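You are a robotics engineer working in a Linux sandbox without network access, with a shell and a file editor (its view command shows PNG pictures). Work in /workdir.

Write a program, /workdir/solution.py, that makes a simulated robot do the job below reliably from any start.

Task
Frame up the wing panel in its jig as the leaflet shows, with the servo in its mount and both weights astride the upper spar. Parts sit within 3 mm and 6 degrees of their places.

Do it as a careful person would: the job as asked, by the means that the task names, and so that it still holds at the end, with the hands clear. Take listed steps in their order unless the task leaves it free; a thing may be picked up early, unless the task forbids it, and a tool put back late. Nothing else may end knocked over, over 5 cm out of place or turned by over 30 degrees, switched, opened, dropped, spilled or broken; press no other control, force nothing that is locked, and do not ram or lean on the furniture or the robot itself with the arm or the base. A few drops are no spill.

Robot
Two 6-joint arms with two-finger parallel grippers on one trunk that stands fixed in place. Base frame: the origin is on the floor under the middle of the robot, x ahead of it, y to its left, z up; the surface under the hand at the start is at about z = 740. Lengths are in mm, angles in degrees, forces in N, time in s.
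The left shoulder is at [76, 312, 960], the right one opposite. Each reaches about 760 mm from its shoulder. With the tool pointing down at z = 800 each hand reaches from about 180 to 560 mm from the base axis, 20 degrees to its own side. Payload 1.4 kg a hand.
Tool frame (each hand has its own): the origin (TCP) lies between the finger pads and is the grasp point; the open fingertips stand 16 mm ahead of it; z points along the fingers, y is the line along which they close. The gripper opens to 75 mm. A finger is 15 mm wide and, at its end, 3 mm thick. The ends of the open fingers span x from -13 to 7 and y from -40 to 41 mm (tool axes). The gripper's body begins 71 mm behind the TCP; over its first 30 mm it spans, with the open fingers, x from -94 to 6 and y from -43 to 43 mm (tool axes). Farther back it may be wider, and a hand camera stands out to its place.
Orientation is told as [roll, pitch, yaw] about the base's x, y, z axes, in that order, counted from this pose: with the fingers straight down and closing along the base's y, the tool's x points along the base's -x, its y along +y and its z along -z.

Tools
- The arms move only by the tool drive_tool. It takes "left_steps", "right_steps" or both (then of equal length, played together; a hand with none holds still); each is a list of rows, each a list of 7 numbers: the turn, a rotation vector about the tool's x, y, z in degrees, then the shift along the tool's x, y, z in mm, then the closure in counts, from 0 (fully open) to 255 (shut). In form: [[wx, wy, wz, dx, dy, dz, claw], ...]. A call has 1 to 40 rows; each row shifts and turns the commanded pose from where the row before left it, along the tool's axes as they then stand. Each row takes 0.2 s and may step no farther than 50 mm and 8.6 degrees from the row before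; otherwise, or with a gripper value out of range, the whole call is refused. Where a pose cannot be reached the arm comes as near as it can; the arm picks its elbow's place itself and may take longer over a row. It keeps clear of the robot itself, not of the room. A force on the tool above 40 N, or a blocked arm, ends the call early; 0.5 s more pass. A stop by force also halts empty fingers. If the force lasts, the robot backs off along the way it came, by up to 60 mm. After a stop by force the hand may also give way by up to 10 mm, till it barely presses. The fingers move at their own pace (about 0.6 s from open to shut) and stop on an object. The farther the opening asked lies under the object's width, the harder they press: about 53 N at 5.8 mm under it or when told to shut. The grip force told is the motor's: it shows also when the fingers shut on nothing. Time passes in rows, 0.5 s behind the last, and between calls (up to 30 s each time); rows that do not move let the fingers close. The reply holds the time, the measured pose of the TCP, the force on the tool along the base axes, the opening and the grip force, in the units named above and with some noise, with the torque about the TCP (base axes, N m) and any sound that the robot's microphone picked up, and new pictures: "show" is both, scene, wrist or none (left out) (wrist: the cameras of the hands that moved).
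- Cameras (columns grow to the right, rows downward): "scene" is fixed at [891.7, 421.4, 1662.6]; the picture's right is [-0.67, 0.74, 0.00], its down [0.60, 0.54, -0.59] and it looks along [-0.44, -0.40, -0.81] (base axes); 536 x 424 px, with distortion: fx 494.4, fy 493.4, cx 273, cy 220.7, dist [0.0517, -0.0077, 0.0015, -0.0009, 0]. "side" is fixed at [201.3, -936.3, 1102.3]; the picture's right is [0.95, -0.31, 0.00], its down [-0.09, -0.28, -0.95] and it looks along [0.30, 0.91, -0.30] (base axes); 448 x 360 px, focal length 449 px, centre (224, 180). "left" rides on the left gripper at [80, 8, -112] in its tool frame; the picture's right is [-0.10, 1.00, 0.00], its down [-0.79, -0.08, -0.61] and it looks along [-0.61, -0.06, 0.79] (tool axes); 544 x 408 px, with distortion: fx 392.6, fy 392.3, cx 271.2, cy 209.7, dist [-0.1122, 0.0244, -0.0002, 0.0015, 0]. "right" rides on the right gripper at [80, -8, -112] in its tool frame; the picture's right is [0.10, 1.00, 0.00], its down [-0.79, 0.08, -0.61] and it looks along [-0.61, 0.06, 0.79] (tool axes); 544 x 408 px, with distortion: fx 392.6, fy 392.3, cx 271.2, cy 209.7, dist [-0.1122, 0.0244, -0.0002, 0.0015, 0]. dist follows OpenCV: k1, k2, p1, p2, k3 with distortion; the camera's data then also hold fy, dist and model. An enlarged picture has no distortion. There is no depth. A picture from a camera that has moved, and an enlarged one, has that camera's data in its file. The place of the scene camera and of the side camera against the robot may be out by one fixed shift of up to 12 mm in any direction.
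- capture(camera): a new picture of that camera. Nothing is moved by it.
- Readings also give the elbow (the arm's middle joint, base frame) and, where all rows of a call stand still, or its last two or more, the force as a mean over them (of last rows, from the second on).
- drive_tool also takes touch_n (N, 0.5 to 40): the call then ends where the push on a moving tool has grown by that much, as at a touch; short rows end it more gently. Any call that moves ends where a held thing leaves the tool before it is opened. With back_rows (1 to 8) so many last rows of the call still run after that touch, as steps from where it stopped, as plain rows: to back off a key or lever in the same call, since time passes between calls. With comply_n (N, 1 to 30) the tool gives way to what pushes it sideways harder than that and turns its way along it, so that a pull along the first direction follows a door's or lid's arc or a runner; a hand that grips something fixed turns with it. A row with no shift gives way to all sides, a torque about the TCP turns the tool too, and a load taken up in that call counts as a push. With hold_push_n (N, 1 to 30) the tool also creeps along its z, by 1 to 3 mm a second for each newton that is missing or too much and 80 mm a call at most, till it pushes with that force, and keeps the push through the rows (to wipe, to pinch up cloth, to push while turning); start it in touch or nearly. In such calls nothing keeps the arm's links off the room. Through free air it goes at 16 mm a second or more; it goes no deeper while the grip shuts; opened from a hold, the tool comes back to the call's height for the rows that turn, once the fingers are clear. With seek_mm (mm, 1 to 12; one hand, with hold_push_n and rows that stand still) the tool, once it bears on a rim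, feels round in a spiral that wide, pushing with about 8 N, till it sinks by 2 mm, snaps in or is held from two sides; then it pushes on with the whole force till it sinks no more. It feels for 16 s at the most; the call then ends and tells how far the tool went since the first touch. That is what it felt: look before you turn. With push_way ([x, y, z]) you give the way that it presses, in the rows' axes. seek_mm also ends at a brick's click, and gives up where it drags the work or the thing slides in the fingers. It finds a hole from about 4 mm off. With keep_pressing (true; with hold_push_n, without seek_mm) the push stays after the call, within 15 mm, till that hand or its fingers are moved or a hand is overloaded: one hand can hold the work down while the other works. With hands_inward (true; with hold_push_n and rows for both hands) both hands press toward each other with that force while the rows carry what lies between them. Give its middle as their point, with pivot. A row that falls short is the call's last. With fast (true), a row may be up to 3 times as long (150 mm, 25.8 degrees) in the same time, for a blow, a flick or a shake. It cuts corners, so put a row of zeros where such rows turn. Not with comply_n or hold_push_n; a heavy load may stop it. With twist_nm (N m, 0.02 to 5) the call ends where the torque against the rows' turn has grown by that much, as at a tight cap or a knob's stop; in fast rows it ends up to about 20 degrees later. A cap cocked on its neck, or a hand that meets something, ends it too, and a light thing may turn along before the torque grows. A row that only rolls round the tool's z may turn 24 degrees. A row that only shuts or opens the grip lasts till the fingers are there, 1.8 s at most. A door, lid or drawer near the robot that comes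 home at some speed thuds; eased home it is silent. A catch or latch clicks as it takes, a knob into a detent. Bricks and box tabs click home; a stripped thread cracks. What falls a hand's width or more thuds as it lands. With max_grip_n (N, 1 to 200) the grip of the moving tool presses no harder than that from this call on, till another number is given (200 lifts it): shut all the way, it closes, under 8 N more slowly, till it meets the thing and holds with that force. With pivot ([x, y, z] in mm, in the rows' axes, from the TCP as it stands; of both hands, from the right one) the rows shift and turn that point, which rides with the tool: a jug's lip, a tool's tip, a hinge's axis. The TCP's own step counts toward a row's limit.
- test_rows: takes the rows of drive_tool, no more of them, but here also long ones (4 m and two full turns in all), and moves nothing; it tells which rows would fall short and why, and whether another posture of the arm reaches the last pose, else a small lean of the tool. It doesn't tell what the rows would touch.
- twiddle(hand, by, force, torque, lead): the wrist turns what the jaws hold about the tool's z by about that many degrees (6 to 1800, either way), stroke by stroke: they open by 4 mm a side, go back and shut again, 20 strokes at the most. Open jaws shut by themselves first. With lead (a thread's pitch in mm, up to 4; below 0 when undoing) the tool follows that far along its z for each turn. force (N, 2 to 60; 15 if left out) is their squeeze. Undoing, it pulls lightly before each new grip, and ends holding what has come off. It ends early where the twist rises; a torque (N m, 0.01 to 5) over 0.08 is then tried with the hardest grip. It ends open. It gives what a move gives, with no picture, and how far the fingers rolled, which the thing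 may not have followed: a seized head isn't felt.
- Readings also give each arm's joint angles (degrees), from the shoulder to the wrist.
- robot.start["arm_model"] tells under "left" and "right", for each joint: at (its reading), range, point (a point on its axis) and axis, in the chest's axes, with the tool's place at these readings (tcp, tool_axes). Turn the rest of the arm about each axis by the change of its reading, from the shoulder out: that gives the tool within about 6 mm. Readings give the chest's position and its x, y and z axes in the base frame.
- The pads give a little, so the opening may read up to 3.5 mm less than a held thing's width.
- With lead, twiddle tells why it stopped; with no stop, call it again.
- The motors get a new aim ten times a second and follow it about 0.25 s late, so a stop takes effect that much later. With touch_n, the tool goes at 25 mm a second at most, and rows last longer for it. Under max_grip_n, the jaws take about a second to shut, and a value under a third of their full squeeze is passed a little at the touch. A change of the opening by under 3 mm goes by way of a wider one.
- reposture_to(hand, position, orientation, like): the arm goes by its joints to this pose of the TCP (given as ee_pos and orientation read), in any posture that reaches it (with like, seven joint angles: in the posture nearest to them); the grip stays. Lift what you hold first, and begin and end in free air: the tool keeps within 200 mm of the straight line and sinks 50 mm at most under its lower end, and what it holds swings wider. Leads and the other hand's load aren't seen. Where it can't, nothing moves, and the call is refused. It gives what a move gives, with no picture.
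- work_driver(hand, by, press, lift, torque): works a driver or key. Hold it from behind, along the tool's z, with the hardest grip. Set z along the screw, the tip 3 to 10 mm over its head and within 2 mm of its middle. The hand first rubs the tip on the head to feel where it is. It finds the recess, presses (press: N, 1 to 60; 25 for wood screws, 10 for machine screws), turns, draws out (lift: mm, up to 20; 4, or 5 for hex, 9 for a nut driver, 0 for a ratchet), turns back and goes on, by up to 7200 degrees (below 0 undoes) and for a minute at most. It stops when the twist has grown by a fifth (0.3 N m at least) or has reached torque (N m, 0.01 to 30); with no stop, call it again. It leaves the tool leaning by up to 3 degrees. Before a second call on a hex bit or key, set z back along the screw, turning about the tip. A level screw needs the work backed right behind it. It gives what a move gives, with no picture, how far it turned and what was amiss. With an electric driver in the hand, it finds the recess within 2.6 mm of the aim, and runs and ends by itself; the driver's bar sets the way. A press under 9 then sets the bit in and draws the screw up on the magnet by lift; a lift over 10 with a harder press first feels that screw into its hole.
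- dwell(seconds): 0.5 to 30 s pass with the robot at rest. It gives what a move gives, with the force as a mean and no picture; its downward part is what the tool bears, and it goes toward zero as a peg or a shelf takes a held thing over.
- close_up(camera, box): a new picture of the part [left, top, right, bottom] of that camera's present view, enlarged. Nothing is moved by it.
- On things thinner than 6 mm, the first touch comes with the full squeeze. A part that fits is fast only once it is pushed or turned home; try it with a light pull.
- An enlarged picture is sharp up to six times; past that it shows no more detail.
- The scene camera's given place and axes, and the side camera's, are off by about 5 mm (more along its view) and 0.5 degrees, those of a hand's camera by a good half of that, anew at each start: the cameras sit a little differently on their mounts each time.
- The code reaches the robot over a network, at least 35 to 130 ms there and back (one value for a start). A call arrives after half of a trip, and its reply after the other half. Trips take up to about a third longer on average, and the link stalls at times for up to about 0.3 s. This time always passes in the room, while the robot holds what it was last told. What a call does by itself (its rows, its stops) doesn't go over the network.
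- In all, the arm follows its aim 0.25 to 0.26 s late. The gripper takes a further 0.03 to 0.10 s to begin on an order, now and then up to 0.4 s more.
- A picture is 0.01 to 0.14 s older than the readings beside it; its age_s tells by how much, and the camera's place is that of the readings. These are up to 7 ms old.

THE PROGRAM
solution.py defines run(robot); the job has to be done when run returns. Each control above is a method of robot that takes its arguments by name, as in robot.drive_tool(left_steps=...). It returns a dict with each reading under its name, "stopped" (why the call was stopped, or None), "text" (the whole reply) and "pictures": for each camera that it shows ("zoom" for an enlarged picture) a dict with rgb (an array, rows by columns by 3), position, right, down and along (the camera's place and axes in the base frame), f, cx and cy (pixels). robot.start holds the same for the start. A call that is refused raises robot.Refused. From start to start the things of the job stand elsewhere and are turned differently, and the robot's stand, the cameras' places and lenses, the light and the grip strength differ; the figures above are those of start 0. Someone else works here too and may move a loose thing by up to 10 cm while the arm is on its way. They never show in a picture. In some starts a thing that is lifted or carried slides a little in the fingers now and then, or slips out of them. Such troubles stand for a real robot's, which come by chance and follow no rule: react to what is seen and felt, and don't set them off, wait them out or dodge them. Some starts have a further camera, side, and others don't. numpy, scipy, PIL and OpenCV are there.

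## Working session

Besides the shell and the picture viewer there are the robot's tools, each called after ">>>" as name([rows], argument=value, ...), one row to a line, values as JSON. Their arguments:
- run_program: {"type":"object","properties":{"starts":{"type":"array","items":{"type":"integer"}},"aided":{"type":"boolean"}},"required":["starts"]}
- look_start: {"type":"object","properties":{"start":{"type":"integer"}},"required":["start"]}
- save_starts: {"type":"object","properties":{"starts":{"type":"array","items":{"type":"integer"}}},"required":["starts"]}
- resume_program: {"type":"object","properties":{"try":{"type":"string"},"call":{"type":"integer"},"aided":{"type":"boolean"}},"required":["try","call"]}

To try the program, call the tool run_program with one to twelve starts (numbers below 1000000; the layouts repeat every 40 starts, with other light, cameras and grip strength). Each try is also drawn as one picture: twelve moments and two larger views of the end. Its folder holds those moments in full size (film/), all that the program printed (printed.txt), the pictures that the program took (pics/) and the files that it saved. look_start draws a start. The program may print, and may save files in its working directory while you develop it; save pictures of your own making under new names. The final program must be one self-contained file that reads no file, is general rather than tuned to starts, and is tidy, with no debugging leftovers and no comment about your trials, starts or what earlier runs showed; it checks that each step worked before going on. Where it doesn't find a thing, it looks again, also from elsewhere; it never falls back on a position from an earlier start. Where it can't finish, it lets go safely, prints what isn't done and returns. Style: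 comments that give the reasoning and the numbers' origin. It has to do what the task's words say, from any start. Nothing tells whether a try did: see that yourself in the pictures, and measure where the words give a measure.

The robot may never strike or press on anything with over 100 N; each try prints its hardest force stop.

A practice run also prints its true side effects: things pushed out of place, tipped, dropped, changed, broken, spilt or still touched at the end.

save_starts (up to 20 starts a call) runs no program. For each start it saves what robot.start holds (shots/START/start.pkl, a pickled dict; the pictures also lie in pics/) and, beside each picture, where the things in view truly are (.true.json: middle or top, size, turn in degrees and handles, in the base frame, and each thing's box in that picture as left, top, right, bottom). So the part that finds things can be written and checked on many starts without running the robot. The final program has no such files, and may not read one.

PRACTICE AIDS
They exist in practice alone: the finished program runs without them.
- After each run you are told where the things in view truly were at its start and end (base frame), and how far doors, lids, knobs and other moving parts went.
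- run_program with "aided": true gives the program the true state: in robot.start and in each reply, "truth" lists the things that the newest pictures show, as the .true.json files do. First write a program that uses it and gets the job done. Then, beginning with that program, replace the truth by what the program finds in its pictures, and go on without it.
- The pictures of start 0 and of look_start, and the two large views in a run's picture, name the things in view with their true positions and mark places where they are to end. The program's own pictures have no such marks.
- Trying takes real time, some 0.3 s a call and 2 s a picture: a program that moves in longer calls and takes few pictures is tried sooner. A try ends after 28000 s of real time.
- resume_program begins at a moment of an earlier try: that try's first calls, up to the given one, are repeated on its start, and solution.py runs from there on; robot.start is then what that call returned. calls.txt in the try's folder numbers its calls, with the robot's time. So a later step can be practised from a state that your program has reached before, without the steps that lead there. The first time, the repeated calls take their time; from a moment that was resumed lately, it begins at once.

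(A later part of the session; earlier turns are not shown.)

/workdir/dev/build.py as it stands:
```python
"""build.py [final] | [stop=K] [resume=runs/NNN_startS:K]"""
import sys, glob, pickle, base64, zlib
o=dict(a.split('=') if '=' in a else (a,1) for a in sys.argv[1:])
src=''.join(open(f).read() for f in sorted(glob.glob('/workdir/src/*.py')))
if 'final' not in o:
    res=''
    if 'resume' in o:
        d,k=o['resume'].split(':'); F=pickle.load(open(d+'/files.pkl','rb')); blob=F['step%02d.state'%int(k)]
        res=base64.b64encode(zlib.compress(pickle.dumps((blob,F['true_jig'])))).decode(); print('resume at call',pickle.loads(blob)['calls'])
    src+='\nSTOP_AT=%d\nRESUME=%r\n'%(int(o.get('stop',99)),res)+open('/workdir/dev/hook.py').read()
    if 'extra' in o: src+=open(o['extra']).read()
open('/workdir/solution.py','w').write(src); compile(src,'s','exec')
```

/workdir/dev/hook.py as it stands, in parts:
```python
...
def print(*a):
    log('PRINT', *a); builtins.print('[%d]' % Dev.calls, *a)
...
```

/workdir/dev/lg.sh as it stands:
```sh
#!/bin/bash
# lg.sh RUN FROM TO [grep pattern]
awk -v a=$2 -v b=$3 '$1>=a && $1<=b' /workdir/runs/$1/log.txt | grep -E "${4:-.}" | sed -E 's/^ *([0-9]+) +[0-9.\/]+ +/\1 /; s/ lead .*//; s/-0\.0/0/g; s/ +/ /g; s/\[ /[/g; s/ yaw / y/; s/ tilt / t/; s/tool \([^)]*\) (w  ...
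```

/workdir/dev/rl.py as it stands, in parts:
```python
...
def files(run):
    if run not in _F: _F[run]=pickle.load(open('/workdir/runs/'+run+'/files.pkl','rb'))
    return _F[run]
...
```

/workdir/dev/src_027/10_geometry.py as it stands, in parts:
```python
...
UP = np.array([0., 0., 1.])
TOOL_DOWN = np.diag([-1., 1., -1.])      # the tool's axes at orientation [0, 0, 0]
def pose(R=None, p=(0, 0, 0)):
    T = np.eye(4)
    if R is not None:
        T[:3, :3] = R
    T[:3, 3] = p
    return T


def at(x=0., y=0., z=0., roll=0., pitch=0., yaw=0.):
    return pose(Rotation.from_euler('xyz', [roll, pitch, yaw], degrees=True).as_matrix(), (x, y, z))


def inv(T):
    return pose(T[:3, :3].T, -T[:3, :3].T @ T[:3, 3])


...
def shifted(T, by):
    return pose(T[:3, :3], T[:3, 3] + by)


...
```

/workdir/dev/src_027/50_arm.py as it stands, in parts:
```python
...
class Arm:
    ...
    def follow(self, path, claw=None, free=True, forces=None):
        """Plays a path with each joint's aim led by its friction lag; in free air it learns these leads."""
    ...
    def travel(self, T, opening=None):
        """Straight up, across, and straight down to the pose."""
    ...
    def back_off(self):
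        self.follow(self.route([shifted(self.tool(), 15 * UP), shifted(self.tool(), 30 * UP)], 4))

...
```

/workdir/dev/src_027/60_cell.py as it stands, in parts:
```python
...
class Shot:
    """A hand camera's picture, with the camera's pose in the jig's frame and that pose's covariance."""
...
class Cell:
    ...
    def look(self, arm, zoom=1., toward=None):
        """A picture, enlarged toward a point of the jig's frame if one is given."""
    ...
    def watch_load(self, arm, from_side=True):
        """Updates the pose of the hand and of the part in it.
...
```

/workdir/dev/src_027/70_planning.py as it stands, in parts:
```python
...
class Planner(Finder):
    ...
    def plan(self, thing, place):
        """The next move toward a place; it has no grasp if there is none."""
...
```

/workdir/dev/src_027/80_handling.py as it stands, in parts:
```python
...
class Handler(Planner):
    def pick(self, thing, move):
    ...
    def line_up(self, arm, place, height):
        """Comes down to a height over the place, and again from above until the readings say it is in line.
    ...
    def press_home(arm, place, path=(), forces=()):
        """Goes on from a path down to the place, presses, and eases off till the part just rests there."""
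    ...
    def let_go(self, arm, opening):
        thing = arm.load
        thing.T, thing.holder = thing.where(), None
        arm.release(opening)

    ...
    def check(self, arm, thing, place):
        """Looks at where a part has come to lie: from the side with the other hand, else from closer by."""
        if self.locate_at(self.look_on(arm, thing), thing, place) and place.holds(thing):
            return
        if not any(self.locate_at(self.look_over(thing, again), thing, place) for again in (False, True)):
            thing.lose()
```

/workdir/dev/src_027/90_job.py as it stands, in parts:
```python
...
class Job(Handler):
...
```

View /workdir/pics/m.png

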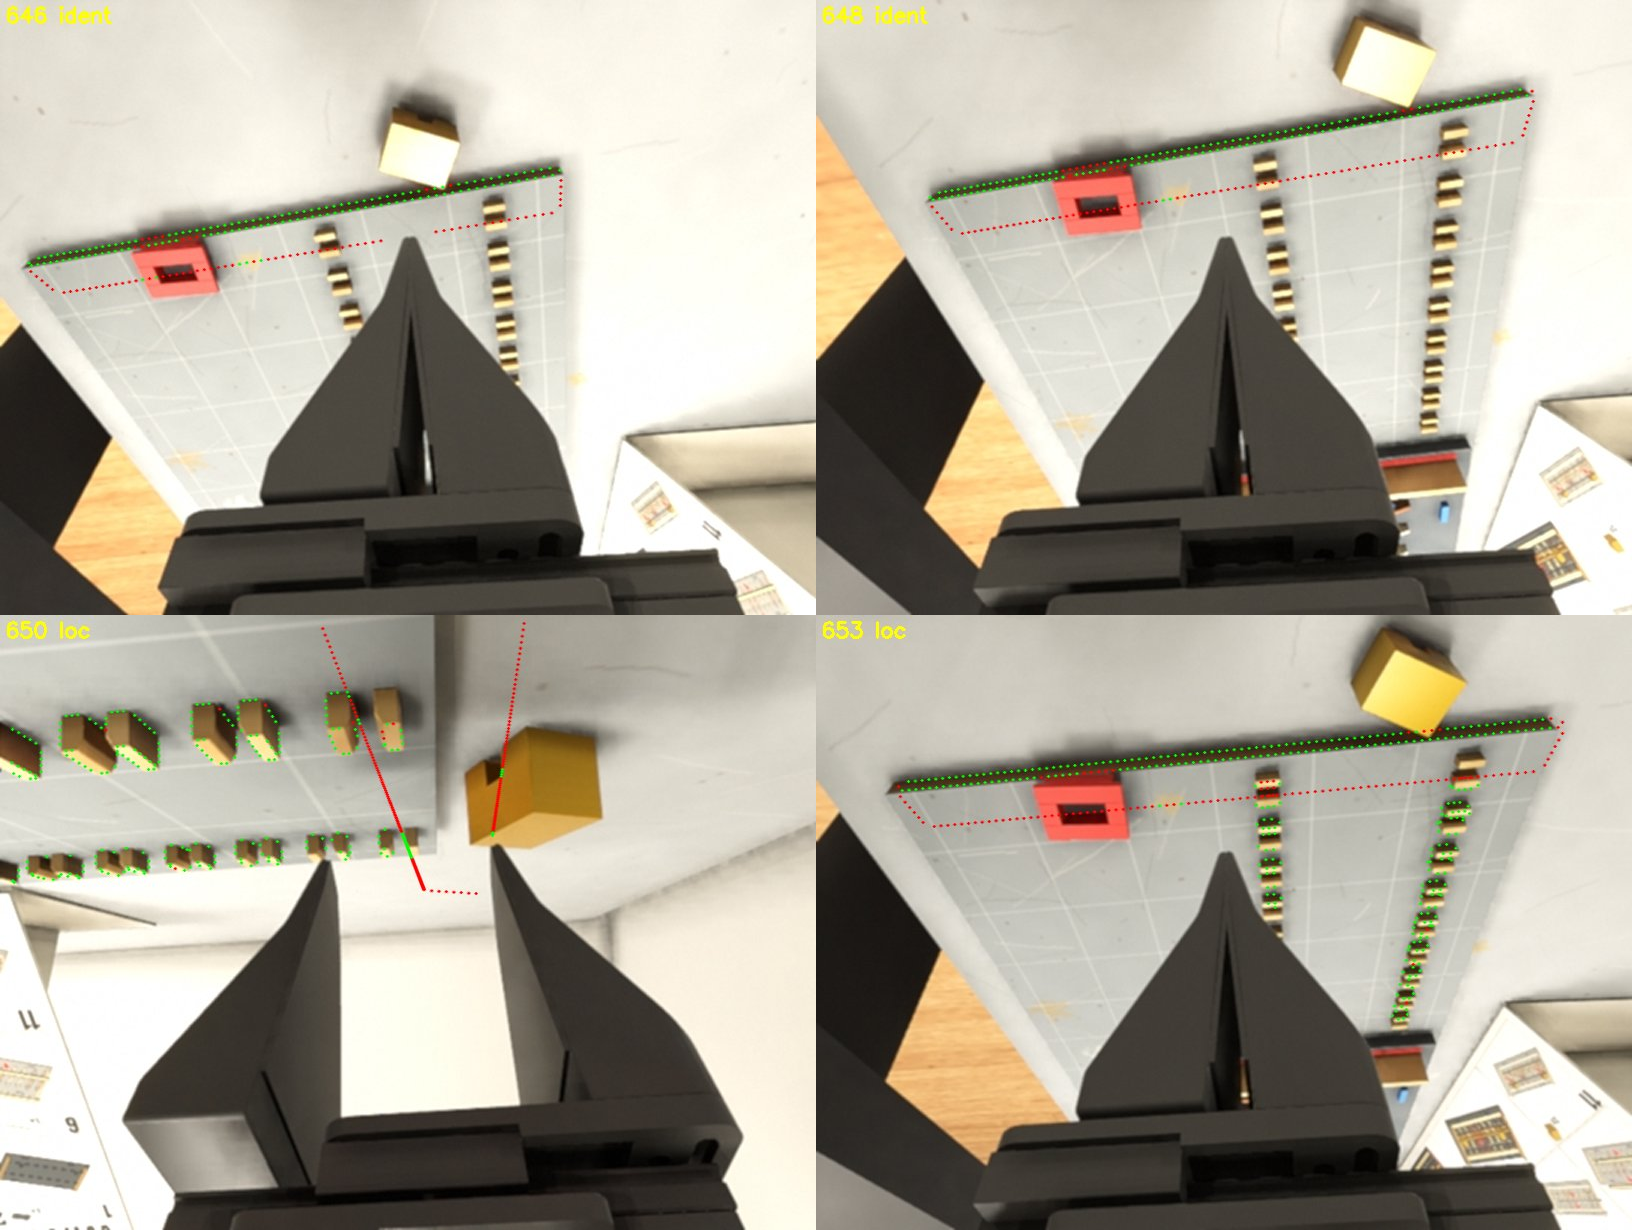

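```bash
cd /workdir; dev/lg.sh 027_start90 44 100 | cut -c1-200 | head -90
```

```text
44 play r 3 tool (-25.2 -19.2 19.6|-0.1 0.0 89.6) w 24.1 F [-0.4 -0.2 -0.1] 
44 put -> T
45 play r 8 tool (-24.2 -18.7 50.1|-0.2 -0.1 89.6) w 24.1 F [-3.6 -2.5 -0.1] 
45 CHECK
46 look l 0.91 843 [0. 0. 0.]
46 locate l spruce spar T 1.00 184 [184|178] (-25.0 0.5 -0.2|0 0.1 179.9) TRUE [-25. 1. 4.] y90.0 t0 off [-0. 0.5 0.2]
46 STEP 1 brown rib in slot 1 pics 21
46 PLAN brown rib left tip [-28. 0. 20.] from (1.4 257.0 21.1|0.0 -15.0 0.0) to (-33.6 152.0 35.1|0.0 -15.0 0.0) cost 7.5 final T open 20 9
46 PICK
47 play r 37 tool (-148.6 -400.1 170.0|0.1 -40.0 43.1) w 74.7 F [0.1 1.5 -0.4] 
48 look r 0.97 684 [2. -0.3 0.4]
49 play l 30 tool (-0.7 257.9 40.1|0.2 -14.7 0.0) w 19.6 F [-0.1 0. 0.9] 
50 look l 0.89 748 [-1.8 -0.4 -0.4]
50 locate l brown rib T 0.68 71 (35.0 256.7 -14.1|-0.8 0.1 -0.1) TRUE [35. 257. 0.] y-90.0 t0 off [0. 0.1 0.3]
51 play l 9 tool (1.7 258.0 20.9|-0.8 -14.9 0.2) w 19.6 F [1. -0.5 0. ] 
52 look l 0.92 694 [-0.9 -0.6 -0.3]
52 locate l brown rib T 0.59 61 (34.9 256.8 -14.2|-0.4 0.1 -0.1) TRUE [35. 257. 0.] y-90.0 t0 off [0.1 0.1 0.4]
53 play l 3 tool (0.9 257.7 20.9|-0.8 -14.7 0.3) w 3.3 F [-0.4 -0.5 0.5] 
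53 PUT
54 play l 22 w 3.3 F [-0.6 0.1 0.7] held (-0.2 151.2 37.9|-0.3 0.1 0.0)
55 look l 0.96 497 [-0.2 1. -0.3]
55 load own T 0.83 44 (-0.6 152.0 37.7|-0.1 0.2 0.4) slid [-0.1 -0.2 -0.2] TRUE [-1. 152. 52.] y-90.0 t0 off [-0.4 -0.1 0.5]
56 look r 0.82 266 [0. -0.1 -0. ]
56 load side T 0.93 100 [92|84] (-0.6 152.0 38.1|-0.1 0.1 0.4) slid [-0.1 -0.1 -0.4] TRUE [-1. 152. 52.] y-90.0 t0 off [-0.4 -0.1 0.1]
56 LINE_UP
57 play l 15 w 3.3 F [0.2 0. 0.9] held (0.1 152.5 11.7|-0.1 0.0 -0.1)
58 look l 0.88 466 [-1. -0.4 -0.4]
58 load own T 0.81 43 (-0.9 152.1 11.3|0.0 0.2 -0.1) slid [-0.1 -0.2 -0.2] TRUE [-1. 152. 26.] y-90.0 t0 off [-0.2 -0.1 0.9]
59 play l 14 w 3.3 F [-2.3 0.6 4.3] held (0.7 151.1 5.0|-0.2 -0.3 -0.2)
59 IS_HOME
60 look l 0.88 462 [-0. 0.4 0.3]
60 load own T 0.87 46 (0.9 151.6 5.4|0 -0.3 -0.2) slid [-0.2 -0.1 -0.2] TRUE [1. 151. 20.] y-90.0 t0 off [0.2 -0.6 0.8]
61 look r 0.80 339 [-0.1 -0.1 -0.3]
61 load side T 0.50 70 [1|3] (0.9 151.6 5.4|0 -0.2 -0.2) slid [0.1 -0.1 0. ] TRUE [1. 151. 20.] y-90.0 t0 off [0.1 -0.6 0.8]
61 is_home -> False
61 NUDGE
62 play l 23 w 3.3 F [2.5 -1.4 3.6] held (-0.6 151.3 5.6|0 0 -0.3)
62 IS_HOME
63 look l 0.88 466 [-0. 0.3 -0.3]
63 load own T 0.70 37 (-0.4 152.0 5.2|0.1 0.1 -0.3) slid [-0.1 -0.1 -0.2] TRUE [0. 152. 20.] y-90.0 t0 off [0.4 -0. 1. ]
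64 look r 0.82 350 [-0.1 -0.1 -0.2]
64 load side T 0.50 69 [0|0] (-0.3 152.0 5.2|0.1 -0.1 -0.3) slid [-0.2 -0. 0.1] TRUE [0. 152. 20.] y-90.0 t0 off [0.3 -0. 1. ]
64 is_home -> False
64 LINE_UP
65 play l 9 w 3.3 F [-0.3 -0.5 0.7] held (0.1 152.0 10.1|-0.2 0.0 0.1)
66 look l 0.87 455 [-1. -0.7 -0.1]
66 load own T 0.85 47 (-0.6 151.5 10.0|-0.2 0.1 0) slid [-0. -0.1 -0.2] TRUE [-1. 151. 25.] y-90.0 t0 off [-0.5 -0.6 1.2]
67 play l 13 w 3.3 F [-0.5 -0.1 5.8] held (0.3 152.3 5.2|-0.2 0.0 0.1)
67 IS_HOME
68 look l 0.88 464 [-0.5 -0.3 0.1]
68 load own T 0.91 48 (-0.3 152.0 5.0|0 0.2 0.1) slid [-0.1 -0.2 -0.1] TRUE [0. 152. 20.] y-90.0 t0 off [0.2 0. 1.2]
69 look r 0.82 348 [-0. -0.1 -0.1]
69 load side False 0.47 64 [-8|-6] (-0.3 152.0 5.0|0 0.2 0.1) slid [0. -0. -0.] TRUE [0. 152. 20.] y-90.0 t0 off [0.2 0. 1.2]
69 is_home -> False
69 NUDGE
70 play l 23 w 3.3 F [-2.1 0.3 5.5] held (0.6 152.1 4.9|-0.3 0.3 -0.1)
70 IS_HOME
71 look l 0.88 463 [-0.5 -0.3 -0.1]
71 load own T 0.87 46 (0.3 151.7 4.9|-0.2 0.3 -0.2) slid [-0.1 -0.1 -0.2] TRUE [0. 152. 20.] y-90.0 t1 off [-0.3 0.2 1.3]
72 look r 0.81 344 [0. -0. -0.1]
72 load side False 0.49 67 [-4|-5] (0.3 151.7 4.9|-0.2 0.3 -0.2) slid [0. 0. 0.] TRUE [0. 152. 20.] y-90.0 t1 off [-0.3 0.2 1.3]
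72 is_home -> False
72 LINE_UP
73 play l 9 w 3.3 F [0.3 1.3 1.2] held (-0.2 151.9 11.3|-0.1 0 -0.1)
74 look l 0.86 434 [0.4 0.9 -0.2]
74 load own T 0.91 48 (0.4 152.9 10.9|-0.2 0.1 0) slid [0.1 -0.1 -0.4] TRUE [0. 153. 26.] y-90.0 t0 off [-0.4 0.1 1.3]
75 play l 14 w 3.3 F [-2.4 0.1 4.4] held (1.3 152.8 5.2|0.0 -0.2 0.1)
75 IS_HOME
76 look l 0.87 451 [-0.8 -0.8 -0.1]
76 load own T 0.75 40 (0.8 152.4 5.2|0.3 -0.2 0.0) slid [-0.1 -0.1 -0.2] TRUE [1. 152. 20.] y-90.0 t1 off [0.2 -0.4 1. ]
77 look r 0.82 346 [-0. -0. -0.]
77 load side False 0.49 66 [-4|3] (0.8 152.4 5.2|0.3 -0.2 0.0) slid [0. 0. 0.] TRUE [1. 152. 20.] y-90.0 t1 off [0.2 -0.4 1. ]
77 is_home -> False
77 NUDGE
78 play l 23 w 3.3 F [-2.6 0.8 4.8] held (0.1 151.6 4.9|-0.2 0.2 -0.1)
78 IS_HOME
79 look l 0.88 455 [-0.1 0.2 0. ]
79 load own T 0.81 43 (0.3 152.1 5.0|-0.1 0.2 -0.1) slid [-0.1 0.1 -0.1] TRUE [0. 152. 20.] y-90.0 t0 off [-0.3 -0.1 1.2]
80 look r 0.80 340 [-0. -0. -0.]
80 load side T 0.50 69 [1|1] (0.1 152.1 5.2|-0.1 -0.1 -0.1) slid [-0.4 0.3 -0.1] TRUE [0. 152. 20.] y-90.0 t0 off [-0.1 -0.1 1. ]
80 is_home -> False
80 LINE_UP
81 play l 9 w 3.3 F [0.8 -0.7 0.7] held (0.2 152.7 10.2|0.0 0 0.2)
82 look l 0.88 456 [-0.5 -0. -0.6]
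82 load own T 0.89 48 (-0.3 152.5 9.6|0.0 0.2 0.3) slid [-0.1 -0.1 -0.2] TRUE [0. 152. 24.] y-90.0 t0 off [0.3 -0.5 0.6]
83 play l 13 w 3.3 F [-0.7 1. 4.5] held (-0.7 151.9 4.9|0.0 0.1 -0.1)
83 IS_HOME
84 look l 0.88 455 [0.4 0.6 0.3]
84 load own T 0.67 35 (-0.6 152.2 5.0|0.1 0.2 -0.2) slid [-0. 0. -0.4] TRUE [0. 152. 20.] y-90.0 t0 off [0.5 -0.2 1.2]
85 look r 0.82 352 [0. -0. -0.]
```

```bash
cd /workdir; for d in runs/026* runs/027*; do r=${d##*/}; echo -n "$r: "; awk '/STEP 1 /{f=1} /STEP 2 /{f=0} /STEP 5 /{f=1; printf " || "} /STEP 6 /{f=0} f&&/load side/{l=$0} f&&/is_home/{ split(l,a,"("); split(a[2],b,")"); printf "%s %s; ", b[1], $NF}' $d/log.txt | sed -E 's/\|[-0-9. ]+ (True|False)/ \1/g' | cut -c1-220; echo; done
```

```text
026_start40: -0.5 151.5 0.1 True;  || 1.8 75.3 7.9 False; -0.3 75.7 0.0 True; 0.0 -151.5 0.0 True; 

026_start41: -0.7 151.5 -0.4 True;  || -0.1 76.2 -0.1 True; 0.7 -151.5 0.8 True; 

026_start42: -0.3 152.0 0.2 True;  || -0.7 -151.6 -0.1 True; 

026_start43: -0.6 151.7 -0.6 True;  || 0.1 75.8 -0.1 True; 0.1 -151.6 0.0 True; 

026_start44: 0.1 151.7 -0.8 True;  || -0.6 75.9 0.1 True; 2.0 -152.1 7.4 False; -1.0 -151.1 1.6 True; 

026_start45: 0.6 151.6 0.2 True;  || -0.8 -151.8 0.0 True; 

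026_start46: 0.1 152.0 -0.6 True; -0.6 151.6 0.1 True;  || -1.2 -151.4 -0.0 True; 

026_start47: -0.9 151.3 -0.5 True;  || -0.8 76.2 0.1 True; -1.0 -151.7 -0.0 True; 

026_start48: 0.8 151.5 0.8 True;  || -0.7 -151.6 -0.1 True; 

026_start49: 0.3 152.0 -0.6 True;  || -0.2 76.2 0.1 True; 1.1 -151.6 2.4 True; -0.1 -152.0 0.0 True; 

026_start50: 0.5 151.4 1.0 True;  || -1.1 -151.6 0.1 True; 

026_start51: -0.4 151.7 1.0 True;  || -0.1 -152.3 -0.2 True; 

027_start80: -0.9 151.7 1.6 True;  || 1.0 74.6 7.9 False; -0.8 76.4 0.3 True; 1.5 -152.6 7.6 False; -0.9 -151.6 -0.0 True; 

027_start81: 0.1 152.0 1.1 True;  || 0.1 76.1 0.1 True; -0.2 -151.3 -0.1 True; 

027_start82: 1.7 152.0 6.8 False; -1.4 151.4 0.7 True;  || -1.1 -151.8 -0.2 True; 

027_start90: 0.9 151.6 5.4 False; -0.3 152.0 5.2 False; -0.3 152.0 5.0 False; 0.3 151.7 4.9 False; 0.8 152.4 5.2 False; 0.1 152.1 5.2 False; -0.6 152.2 5.0 False; 1.1 151.7 5.5 False; 35.9 257.3 -14.9 True; -0.1 151.6 5.7 False; 0.2 

027_start91: -0.2 151.5 1.0 True;  || -1.1 -152.4 -0.1 True; 

027_start92: 0.1 151.7 -0.5 True;  || -0.2 -151.9 -0.1 True; 

027_start93: 0.6 151.7 0.1 True;  || -1.2 38.2 0.3 True; 2.2 -152.6 7.5 False; -1.0 -151.5 -0.1 True; 

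027_start94: -0.4 151.2 2.1 True;  || 0.2 37.8 0.1 True; 0.8 -151.6 3.0 True; 

027_start95: -0.4 151.6 -0.4 True;  || 0.4 75.8 0.0 True; 0.7 -151.3 2.2 True; 1.6 -151.9 7.8 False; -0.9 -151.5 2.7 True; 

027_start96: -0.5 152.0 -0.6 True; 

027_start97: 0.6 151.6 0.1 True;  || 2.3 74.2 8.0 False; -0.3 76.1 -0.0 True; 0.2 -151.6 0.2 True; 

027_start98: 0.6 151.2 1.9 True;  || 0.4 -151.6 0.2 True; 
```

```bash
cd /workdir; sed -n 57,62p runs/027_start90/calls.txt | cut -c1-200; ls dev; cat > dev/x1.py <<'EOF'

_install = Job.install
def x_install(self, kind, place):
    thing = [t for t in self.things if t.kind is kind and not t.placed][0]
    move = self.plan(thing, place); self.pick(thing, move); arm = move.arm
    arm.travel(shifted(place.T, 37 * UP) @ inv(thing.T)); self.watch_load(arm)
    self.line_up(arm, place, place.rise); self.press_home(arm, place); self.watch_load(arm)
    Shot(arm, 4., (0, .08))
    other = self.other(arm)
    self.look(other, 6, (-28, 152, 15))
    other.travel(at(-190, 100, 60, 0, -50, 10) @ pose(TOOL_DOWN), 75) if False else None
    for f in 6, 10:
        arm.follow([arm.q] * 5, free=False, forces=[-UP * f] * 5); self.watch_load(arm)
    self.let_go(arm, move.parting); self.look(arm); arm.back_off(); self.check(arm, thing, place)
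    raise Halt
Job.install = x_install
EOF
python3 dev/build.py resume=runs/027_start90:1 extra=dev/x1.py
```

```text
57 116.8 s drive_tool
58 116.9 s close_up
59 120.3 s drive_tool
60 120.4 s close_up
61 120.5 s close_up
62 125.8 s drive_tool
alib.py
build.py
crop.py
dv.py
ev_across.py
exp_cal.py
exp_dither.py
exp_glide.py
exp_jit.py
exp_meas.py
exp_prof.py
exp_ramp.py
exp_survey.py
fake.py
fitarm.py
fitarm2.py
fitbench.py
fitfinger.py
fitjig.py
fitrib.py
fitservo.py
fitsmall.py
fitstrip.py
hook.py
hyst.py
lg.sh
mc.py
ov.py
plan.py
probe_chest.py
replay.py
ribrows.pkl
rl.py
show.py
sm.sh
src_020
src_022
src_024
src_025
src_026
src_027
src_old
stock.pkl
sub.py
t1.py
tident.py
tplan.py
trib.py
tstock.py
tstrip.py
tsweep.py
v0.py
why.py
xlib.py
resume at call 46
```

>>> resume_program(try="027_start90", call=46, aided=true)

```text
start 90: the program ran to its end; ended at 155 s after 27 calls; force stops 0; side effects: none; picture: runs/028_start90/film.png
truly, at the start (base frame, mm): brown root rib middle [452.0, 147.0, 766.0], turned -90.0 degrees; brown root rib middle [452.0, 287.0, 766.0], turned -90.0 degrees; balsa rib middle [452.0, 315.0, 766.0], turned -90.0 degrees; balsa rib middle [452.0, 91.0, 766.0], turned -90.0 degrees; orange servo rib middle [452.0, 231.0, 766.0], turned -90.0 degrees; orange servo rib middle [452.0, 119.0, 766.0], turned -90.0 degrees; balsa rib middle [452.0, 203.0, 766.0], turned -90.0 degrees; balsa rib middle [452.0, 259.0, 766.0], turned -90.0 degrees; balsa rib middle [452.0, 175.0, 766.0], turned -90.0 degrees; spruce spar middle [382.0, -332.0, 768.0], turned 0.0 degrees; spruce spar middle [382.0, -406.0, 768.0], turned 0.0 degrees; carbon spar middle [382.0, -369.0, 767.0], turned 0.0 degrees; carbon spar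 middle [382.0, -443.0, 767.0], turned 0.0 degrees; leading edge strip middle [382.0, -480.0, 770.0], turned 0.0 degrees; trailing edge strip middle [382.0, -524.0, 768.0], turned 0.0 degrees; servo mount middle [211.0, 191.0, 754.0], turned 85.0 degrees
truly, at the end (base frame, mm): brown root rib middle [447.0, 166.0, 764.0], turned -90.0 degrees; brown root rib middle [452.0, 287.0, 766.0], turned -90.0 degrees; balsa rib middle [452.0, 315.0, 766.0], turned -90.0 degrees; balsa rib middle [452.0, 91.0, 766.0], turned -90.0 degrees; orange servo rib middle [452.0, 231.0, 766.0], turned -90.0 degrees; orange servo rib middle [452.0, 119.0, 766.0], turned -90.0 degrees; balsa rib middle [452.0, 203.0, 766.0], turned -90.0 degrees; balsa rib middle [452.0, 259.0, 766.0], turned -90.0 degrees; balsa rib middle [452.0, 177.0, 766.0], turned -90.0 degrees; spruce spar middle [389.0, -109.0, 773.0], turned 92.0 degrees; spruce spar middle [382.0, -406.0, 768.0], turned 0.0 degrees; carbon spar middle [382.0, -369.0, 767.0], turned 0.0 degrees; carbon spar middle [382.0, -443.0, 767.0], turned 0.0 degrees; leading edge strip middle [382.0, -480.0, 770.0], turned 0.0 degrees; trailing edge strip middle [382.0, -524.0, 768.0], turned 0.0 degrees; servo mount middle [211.0, 191.0, 754.0], turned 86.0 degrees
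[67] the left arm stopped short: None
[68] the left arm stopped short: None
[73] Not done: brown rib in slot 1, brown rib in slot 2, orange rib in slot 6, orange rib in slot 5, balsa rib in slot 9, balsa rib in slot 8, balsa rib in slot 7, balsa rib in slot 4, balsa rib in slot 3, leading edge, trailing edge, front carbon spar, rear carbon spar, upper spar, servo mount, servo, weight by the root, weight by the tip
calls 73 pics 12 t 155 real 102
```

```bash
cd /workdir; dev/lg.sh 028_start90 46 100 | cut -c1-200 | head -70
```

```text
46 PLAN brown rib left tip [-28. 0. 20.] from (1.4 257.0 21.1|0.0 -15.0 0.0) to (-33.6 152.0 35.1|0.0 -15.0 0.0) cost 7.5 final T open 20 9
46 PICK
47 play r 37 tool (-148.9 -400.1 169.8|0.2 -40.0 43.0) w 75.2 F [0. 1.6 -1. ] 
48 look r 0.97 682 [2. -0.3 0.5]
49 play l 30 tool (-0.7 257.8 39.9|0.3 -14.6 -0.1) w 19.7 F [0.6 0.1 1.1] 
50 look l 0.90 758 [-1.4 -0.2 -0.6]
50 locate l brown rib T 0.67 69 (35.0 256.6 -14.1|-0.9 0.0 -0.1) TRUE [35. 257. 0.] y-90.0 t0 off [0. 0.2 0.3]
51 play l 9 tool (1.3 258.0 21.8|-1.0 -15.1 0.1) w 19.7 F [0.1 0.5 0.5] 
52 look l 0.92 692 [-1.2 -0.8 -0.5]
52 locate l brown rib T 0.51 60 (35.0 257.0 -14.2|0 0.1 0.0) TRUE [35. 257. 0.] y-90.0 t0 off [-0. -0.1 0.4]
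53 play l 3 tool (0.7 257.6 21.6|-0.8 -14.9 -0.1) w 2.8 F [-0.3 -0.1 2.2] 
54 play l 22 w 2.8 F [0.2 -0.7 0. ] held (-0.4 152.0 36.8|-0.1 -0.1 -0.2)
55 look l 0.96 496 [-0.4 0.8 -0.2]
55 load own T 0.80 47 (-0.6 152.6 36.7|-0.1 -0.1 0.1) slid [0. -0.2 -0.2] TRUE [0. 153. 51.] y-90.0 t0 off [0.6 0.3 0.5]
56 look r 0.82 261 [-0. -0.1 -0.1]
56 load side T 0.94 104 [97|89] (-0.3 152.6 36.7|-0.1 -0.2 0.1) slid [-0.1 -0.2 0.1] TRUE [0. 153. 51.] y-90.0 t0 off [0.4 0.3 0.5]
56 LINE_UP
57 play l 14 w 2.8 F [2.5 -1.8 0.1] held (-0.1 151.7 10.9|0.2 0.2 0)
58 look l 0.88 448 [-0.2 0.6 -0.5]
58 load own T 0.87 48 (-0.5 152.5 10.1|0.4 0.3 0.2) slid [-0.1 -0.2 -0.2] TRUE [0. 152. 24.] y-90.0 t0 off [0.4 -0.4 0.1]
59 play l 13 w 2.8 F [-0.4 0.7 1.8] held (-0.2 152.3 -0.4|-0.1 0.0 0.0)
60 look l 0.94 503 [-0.7 -0.3 -0.1]
60 load own T 0.64 32 (-0.8 151.6 -0.5|0.0 0.1 -0.3) slid [-0. 0. -0.4] TRUE [-1. 152. 14.] y-90.0 t0 off [-0.2 0.4 0.7]
61 look r 0.81 346 [-0. -0.2 -0.4]
61 load side T 0.79 103 [75|69] (-1.2 151.6 -0.4|0.0 0.1 -0.3) slid [-0.1 0.3 -0.1] TRUE [-1. 152. 14.] y-90.0 t0 off [0.2 0.4 0.6]
63 look r 0.77 354 [-0. -0.1 -0.1]
64 play l 5 w 2.8 F [-0.6 0.5 6.9] held (-1.9 151.2 -1.4|-0.1 0.1 -0.3)
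65 look l 0.92 486 [0.7 0.1 0.7]
65 load own T 0.61 33 (-1.2 151.5 -0.5|0 0.1 -0.2) slid [-0. -0. -0.4] TRUE [-1. 152. 14.] y-90.0 t0 off [0.2 0.5 0.7]
66 look r 0.81 349 [-0. -0.1 -0.1]
66 load side T 0.81 109 [83|75] (-1.1 151.5 -0.5|0 0.1 -0.2) slid [0. -0.2 -0. ] TRUE [-1. 152. 14.] y-90.0 t0 off [0.1 0.5 0.7]
67 PRINT the left arm stopped short: None
67 WITHDRAW
67 RECOVER
68 PRINT the left arm stopped short: None
69 play l 37 w 2.8 F [-0.4 -0.2 -0.5] held (-119.1 373.0 163.8|1.4 -24.3 -43.4)
69 RECOVER
69 GIVE_BACK
70 play l 32 w 2.8 F [0.3 -0.2 0.7] held (31.7 264.1 3.6|1.5 0.2 0.0)
71 play l 18 w 2.8 F [-0.4 0.2 2.7] held (29.9 264.4 -6.2|1.4 0.4 0.0)
71 LET_GO
72 play l 3 tool (-7.7 269.4 31.4|2.9 -13.6 -0.6) w 19.9 F [1.1 -0.4 -0.1] 
73 play l 32 tool (-152.5 403.3 181.9|1.2 -39.2 -43.7) w 75.0 F [0.3 -1.1 1.3] 
73 PRINT Not done: brown rib in slot 1, brown rib in slot 2, orange rib in slot 6, orange rib in slot 5, balsa rib in slot 9, balsa rib in slot 8, balsa rib in slot 7, balsa rib in slot 4, b
```

```bash
cd /workdir; dev/lg.sh 027_start80 362 412 "PLAN|PRINT|TEXT|play|STOP|PICK|PUT|RECOV|locate|load" | cut -c1-260; python3 - <<'EOF'
import pickle
F=pickle.load(open('/workdir/runs/027_start80/files.pkl','rb'))
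for c,n,k,r in F['replies']:
    if c in (373,): print(c,n,len(list(k.values())[0]),r['text'][:900], {a:b for a,b in r.items() if a not in('text','truth')}.keys())
EOF
```

```text
363 PLAN mount left tip [0. 0.6 6.2] from (-201.1 -172.8 4.5|15.5 -16.3 -152.6) to (-150.0 55.8 3.5|0.0 -40.0 -90.0) cost 4.5 final False open 48 48
363 PICK
365 play l 53 tool (-202.8 -174.6 43.0|15.9 -16.5 -152.7) w 47.7 F [2.8 -6.6 -1.2] 
366 locate l mount T 1.00 42 [42|42] (-204.8 -180.0 -11.6|-24.7 15.9 120.9) TRUE [-204. -179. -10.] y39.0 t30 off [3.5 1. -3.2]
367 play l 15 tool (-205.2 -173.2 33.0|16.1 -14.7 -153.2) w 47.7 F [-0.8 0. 0.5] 
368 locate l mount T 1.00 42 [42|43] (-202.8 -179.7 -15.1|-24.8 15.8 121.2) TRUE [-204. -179. -10.] y39.0 t30 off [1.4 0.8 0.3]
369 play l 13 tool (-204.9 -173.4 33.6|16.4 -14.6 -153.1) w 47.7 F [-0.4 0.4 0.2] 
370 locate l mount T 1.00 44 [44|44] (-202.5 -179.0 -13.7|-24.6 15.8 121.2) TRUE [-204. -179. -10.] y39.0 t30 off [1.1 0. -1.1]
371 play l 12 tool (-204.4 -172.4 34.0|16.4 -14.8 -153.3) w 47.7 F [-0.8 1. -0.1] 
372 locate l mount T 1.00 44 [44|44] (-201.3 -178.7 -14.2|-24.6 15.8 121.3) TRUE [-204. -179. -10.] y39.0 t30 off [-0.1 -0.3 -0.7]
373 PRINT the left arm stopped short: None
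373 RECOVER
374 play l 10 tool (-203.5 -170.6 73.1|15.5 -14.8 -152.6) w 47.7 F [0.1 0.2 -1.4] 
374 PLAN mount left tip [0. 0.7 6.3] from (-200.9 -172.1 5.0|16.8 -19.6 -154.5) to (-150.0 56.7 2.5|0.0 -45.0 -90.0) cost 9.6 final False open 48 48
374 PICK
375 play l 13 tool (-201.3 -170.9 34.1|16.5 -19.3 -154.3) w 47.7 F [0.4 1.2 0.6] 
376 locate l mount T 1.00 43 [43|43] (-203.1 -179.9 -15.0|-24.8 16.2 121.3) TRUE [-204. -179. -10.] y39.0 t30 off [1.8 0.9 0.2]
377 TEXT ["left hand out of reach, approached as far as the arm can: row 4 (row 4: the arm would meet the robot's body; short by 4.0 mm and 0.0 degrees)"]
377 play l 14 tool (-203.0 -173.4 23.6|17.3 -19.3 -154.3) w 47.7 F [0.1 -0.5 1. ] 
378 locate l mount T 1.00 42 [42|42] (-203.2 -180.0 -15.1|-24.8 16.0 121.2) TRUE [-204. -179. -10.] y39.0 t30 off [1.9 1. 0.3]
379 play l 9 tool (-202.7 -172.6 25.5|17.0 -19.3 -154.6) w 47.7 F [1.4 -0.7 0.2] 
380 locate l mount T 1.00 44 [44|44] (-203.2 -179.9 -15.0|-24.8 15.9 121.2) TRUE [-204. -179. -10.] y39.0 t30 off [1.8 1. 0.2]
381 play l 10 tool (-203.4 -172.7 25.7|16.7 -19.4 -154.3) w 47.7 F [1.5 -1.6 0.4] 
382 locate l mount T 1.00 44 [44|44] (-203.3 -179.8 -15.1|-24.8 15.9 121.3) TRUE [-204. -179. -10.] y39.0 t30 off [1.9 0.9 0.3]
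383 play l 10 tool (-204.5 -171.7 25.7|16.5 -19.5 -154.5) w 47.7 F [-0.1 0.3 1.2] 
384 locate l mount T 1.00 44 [44|44] (-201.9 -178.7 -13.3|-24.7 16.0 121.2) TRUE [-204. -179. -10.] y39.0 t30 off [0.6 -0.3 -1.5]
385 play l 10 tool (-201.9 -170.5 26.3|16.8 -19.3 -154.3) w 47.7 F [0.5 -0.3 0.3] 
386 play l 3 tool (-201.3 -168.3 42.8|16.1 -19.2 -153.8) w 23.8 F [2.5 -7.6 0.1] 
387 play l 3 tool (-201.2 -167.4 60.2|15.6 -19.0 -153.5) w 48.0 F [-0.3 -1.4 -0.7] 
387 PRINT the fingers did not close on the mount
387 RECOVER
388 play l 5 tool (-200.4 -168.2 107.4|15.7 -19.1 -153.5) w 48.0 F [-3.3 7.4 -1.9] 
388 PLAN mount left tip [0. 0.7 6.3] from (-201.6 -172.1 5.9|17.0 -19.5 -154.6) to (-150.0 56.7 2.5|0.0 -45.0 -90.0) cost 13.6 final False open 48 48
388 PICK
389 play l 10 tool (-202.9 -171.5 61.8|16.8 -19.2 -154.6) w 48.0 F [0.5 -0.2 1.4] 
390 locate l mount T 1.00 42 [42|42] (-202.4 -178.4 -12.3|-25.0 15.4 120.9) TRUE [-204. -179. -10.] y39.0 t30 off [1.1 -0.5 -2.5]
391 play l 23 tool (-202.6 -169.6 24.0|15.7 -19.1 -154.3) w 48.0 F [0.5 1.3 -0.1] 
392 locate l mount T 1.00 43 [43|43] (-203.4 -179.9 -15.1|-24.7 15.9 121.3) TRUE [-204. -179. -10.] y39.0 t30 off [2.1 0.9 0.3]
393 PRINT the left arm stopped short: None
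393 RECOVER
394 play l 12 tool (-205.4 -169.5 74.0|15.6 -19.4 -154.0) w 48.0 F [-0.4 0.6 -0.9] 
394 PLAN mount left tip [0. 0.7 6.3] from (-203.1 -173.3 4.1|16.9 -19.5 -154.5) to (-150.0 56.7 2.5|0.0 -45.0 -90.0) cost 17.6 final False open 48 48
394 PICK
395 play l 11 tool (-205.6 -170.8 26.9|16.4 -19.8 -154.4) w 48.0 F [0.7 -0.1 0.3] 
396 locate l mount T 1.00 44 [44|44] (-202.4 -178.7 -13.5|-24.6 15.9 121.2) TRUE [-204. -179. -10.] y39.0 t30 off [1.1 -0.3 -1.3]
397 TEXT ["left hand out of reach, approached as far as the arm can: row 1 (row 1: the arm would meet the robot's body; short by 7.0 mm and 1.0 degrees)"]
397 play l 10 tool (-205.4 -170.2 22.3|16.0 -19.7 -154.3) w 48.0 F [-0.4 0.4 0.5] 
398 locate l mount T 1.00 43 [43|43] (-202.0 -178.9 -12.5|-24.7 16.2 121.2) TRUE [-204. -179. -10.] y39.0 t30 off [0.7 -0.1 -2.3]
399 play l 9 tool (-205.7 -169.7 20.6|16.3 -19.9 -154.4) w 48.0 F [-0.6 2.5 1.8] 
400 locate l mount T 0.98 42 [41|41] (-201.8 -178.9 -12.4|-24.7 16.2 121.2) TRUE [-204. -179. -10.] y39.0 t30 off [0.5 -0.1 -2.4]
401 play l 8 tool (-206.8 -170.3 21.2|16.2 -19.8 -154.3) w 48.0 F [-1.4 4.6 2.1] 
402 locate l mount T 1.00 43 [43|43] (-202.8 -179.1 -12.6|-24.6 16.1 121.2) TRUE [-204. -179. -10.] y39.0 t30 off [1.5 0.1 -2.2]
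403 PRINT the left arm stopped short: None
403 RECOVER
404 play l 12 tool (-206.0 -169.0 74.6|15.6 -19.7 -154.3) w 48.0 F [-2.2 5.5 -0.2] 
404 PLAN mount left tip [0. 0.7 6.3] from (-202.5 -172.4 6.5|17.1 -19.5 -154.7) to (-150.0 56.7 2.5|0.0 -45.0 -90.0) cost 21.6 final False open 48 48
404 PICK
405 play l 11 tool (-202.7 -167.4 25.8|15.9 -19.2 -154.3) w 48.0 F [-0.2 -0.2 1.3] 
406 locate l mount T 1.00 43 [43|43] (-202.1 -178.9 -12.7|-24.7 16.1 121.3) TRUE [-204. -179. -10.] y39.0 t30 off [0.7 -0.1 -2.1]
407 play l 11 tool (-204.8 -167.6 -0.6|16.0 -19.8 -154.2) w 47.9 F [-2.4 3.7 3.8] 
408 locate l mount T 1.00 39 [39|40] (-207.8 -178.0 -15.0|-19.5 12.1 120.7) TRUE [-209. -178. -12.] y35.0 t24 off [1. -0.1 -2. ]
409 TEXT ["left hand out of reach, approached as far as the arm can: row 1 (row 1: the arm would meet the robot's body; short by 5.0 mm and 2.0 degrees)"]
409 play l 9 tool (-204.8 -167.7 -0.5|16.0 -19.8 -154.2) w 47.9 F [-0.8 3.1 4.1] 
410 locate l mount T 1.00 40 [40|40] (-208.3 -178.3 -15.4|-19.6 12.1 120.6) TRUE [-209. -178. -12.] y35.0 t24 off [1.4 0.3 -1.7]
411 TEXT ["left hand out of reach, approached as far as the arm can: row 1 (row 1: the arm would meet the robot's body; short by 4.0 mm and 5.0 degrees)"]
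411 play l 8 tool (-204.8 -167.7 -0.5|16.0 -19.8 -154.2) w 47.9 F [-0.9 3.5 4.9] 
412 locate l mount T 0.98 40 [39|41] (-208.4 -178.4 -15.5|-19.6 12.1 120.6) TRUE [-209. -178. -12.] y35.0 t24 off [1.5 0.4 -1.6]
373 drive_tool 13 t: 799.3
left_ee_pos: [257.2, -238.3, 807.9]
left_orientation: [17.6, -16.2, -152.4]
left_ft_force: [-0.7, 0.7, 0.6]
left_torque: [0.0, 0.0, -0.02]
left_gripper_width: 47.7
left_grip_force: 0.1
left_joint angles: [70.4, 60.6, 0.0, 54.1, 45.2, 77.2, -77.2]
left_elbow: [145.1, 66.0, 1090.7]
right_ee_pos: [317.8, -462.0, 934.4]
right_orientation: [-2.1, -37.8, 46.5]
right_ft_force: [0.0, -0.9, 0.5]
right_torque: [0.03, 0.02, -0.02]
right_gripper_width: 74.9
right_grip_force: 0.2
right_joint angles: [-45.0, 5.3, 0.0, 111.3, 61.8, 52.1, -90.2]
right_elbow: [90.3, -331.5, 1225.7]
left joints allow a turn about the tool's z of: [0.0, -50.0]
chest position: [0.1, -0.1, 960.2]
chest axes: [[1.0, 0.0, 0.0], [0.0, 1.0, 0.0], [0.0, 0.0, 1.0]] dict_keys(['stopped', 't', 'left_ee_pos', 'left_orientation', 'left_ft_force', 'left_torque', 'left_gripper_width', 'left_grip_force', 'left_joint angles', 'left_elbow', 'right_ee_pos', 'right_orientation', 'right_ft_force', 'right_torque', 'right_gripper_width', 'right_grip_force', 'right_joint angles', 'right_elbow', "left joints allow a turn about the tool's z of", 'chest position', 'chest axes'])
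```

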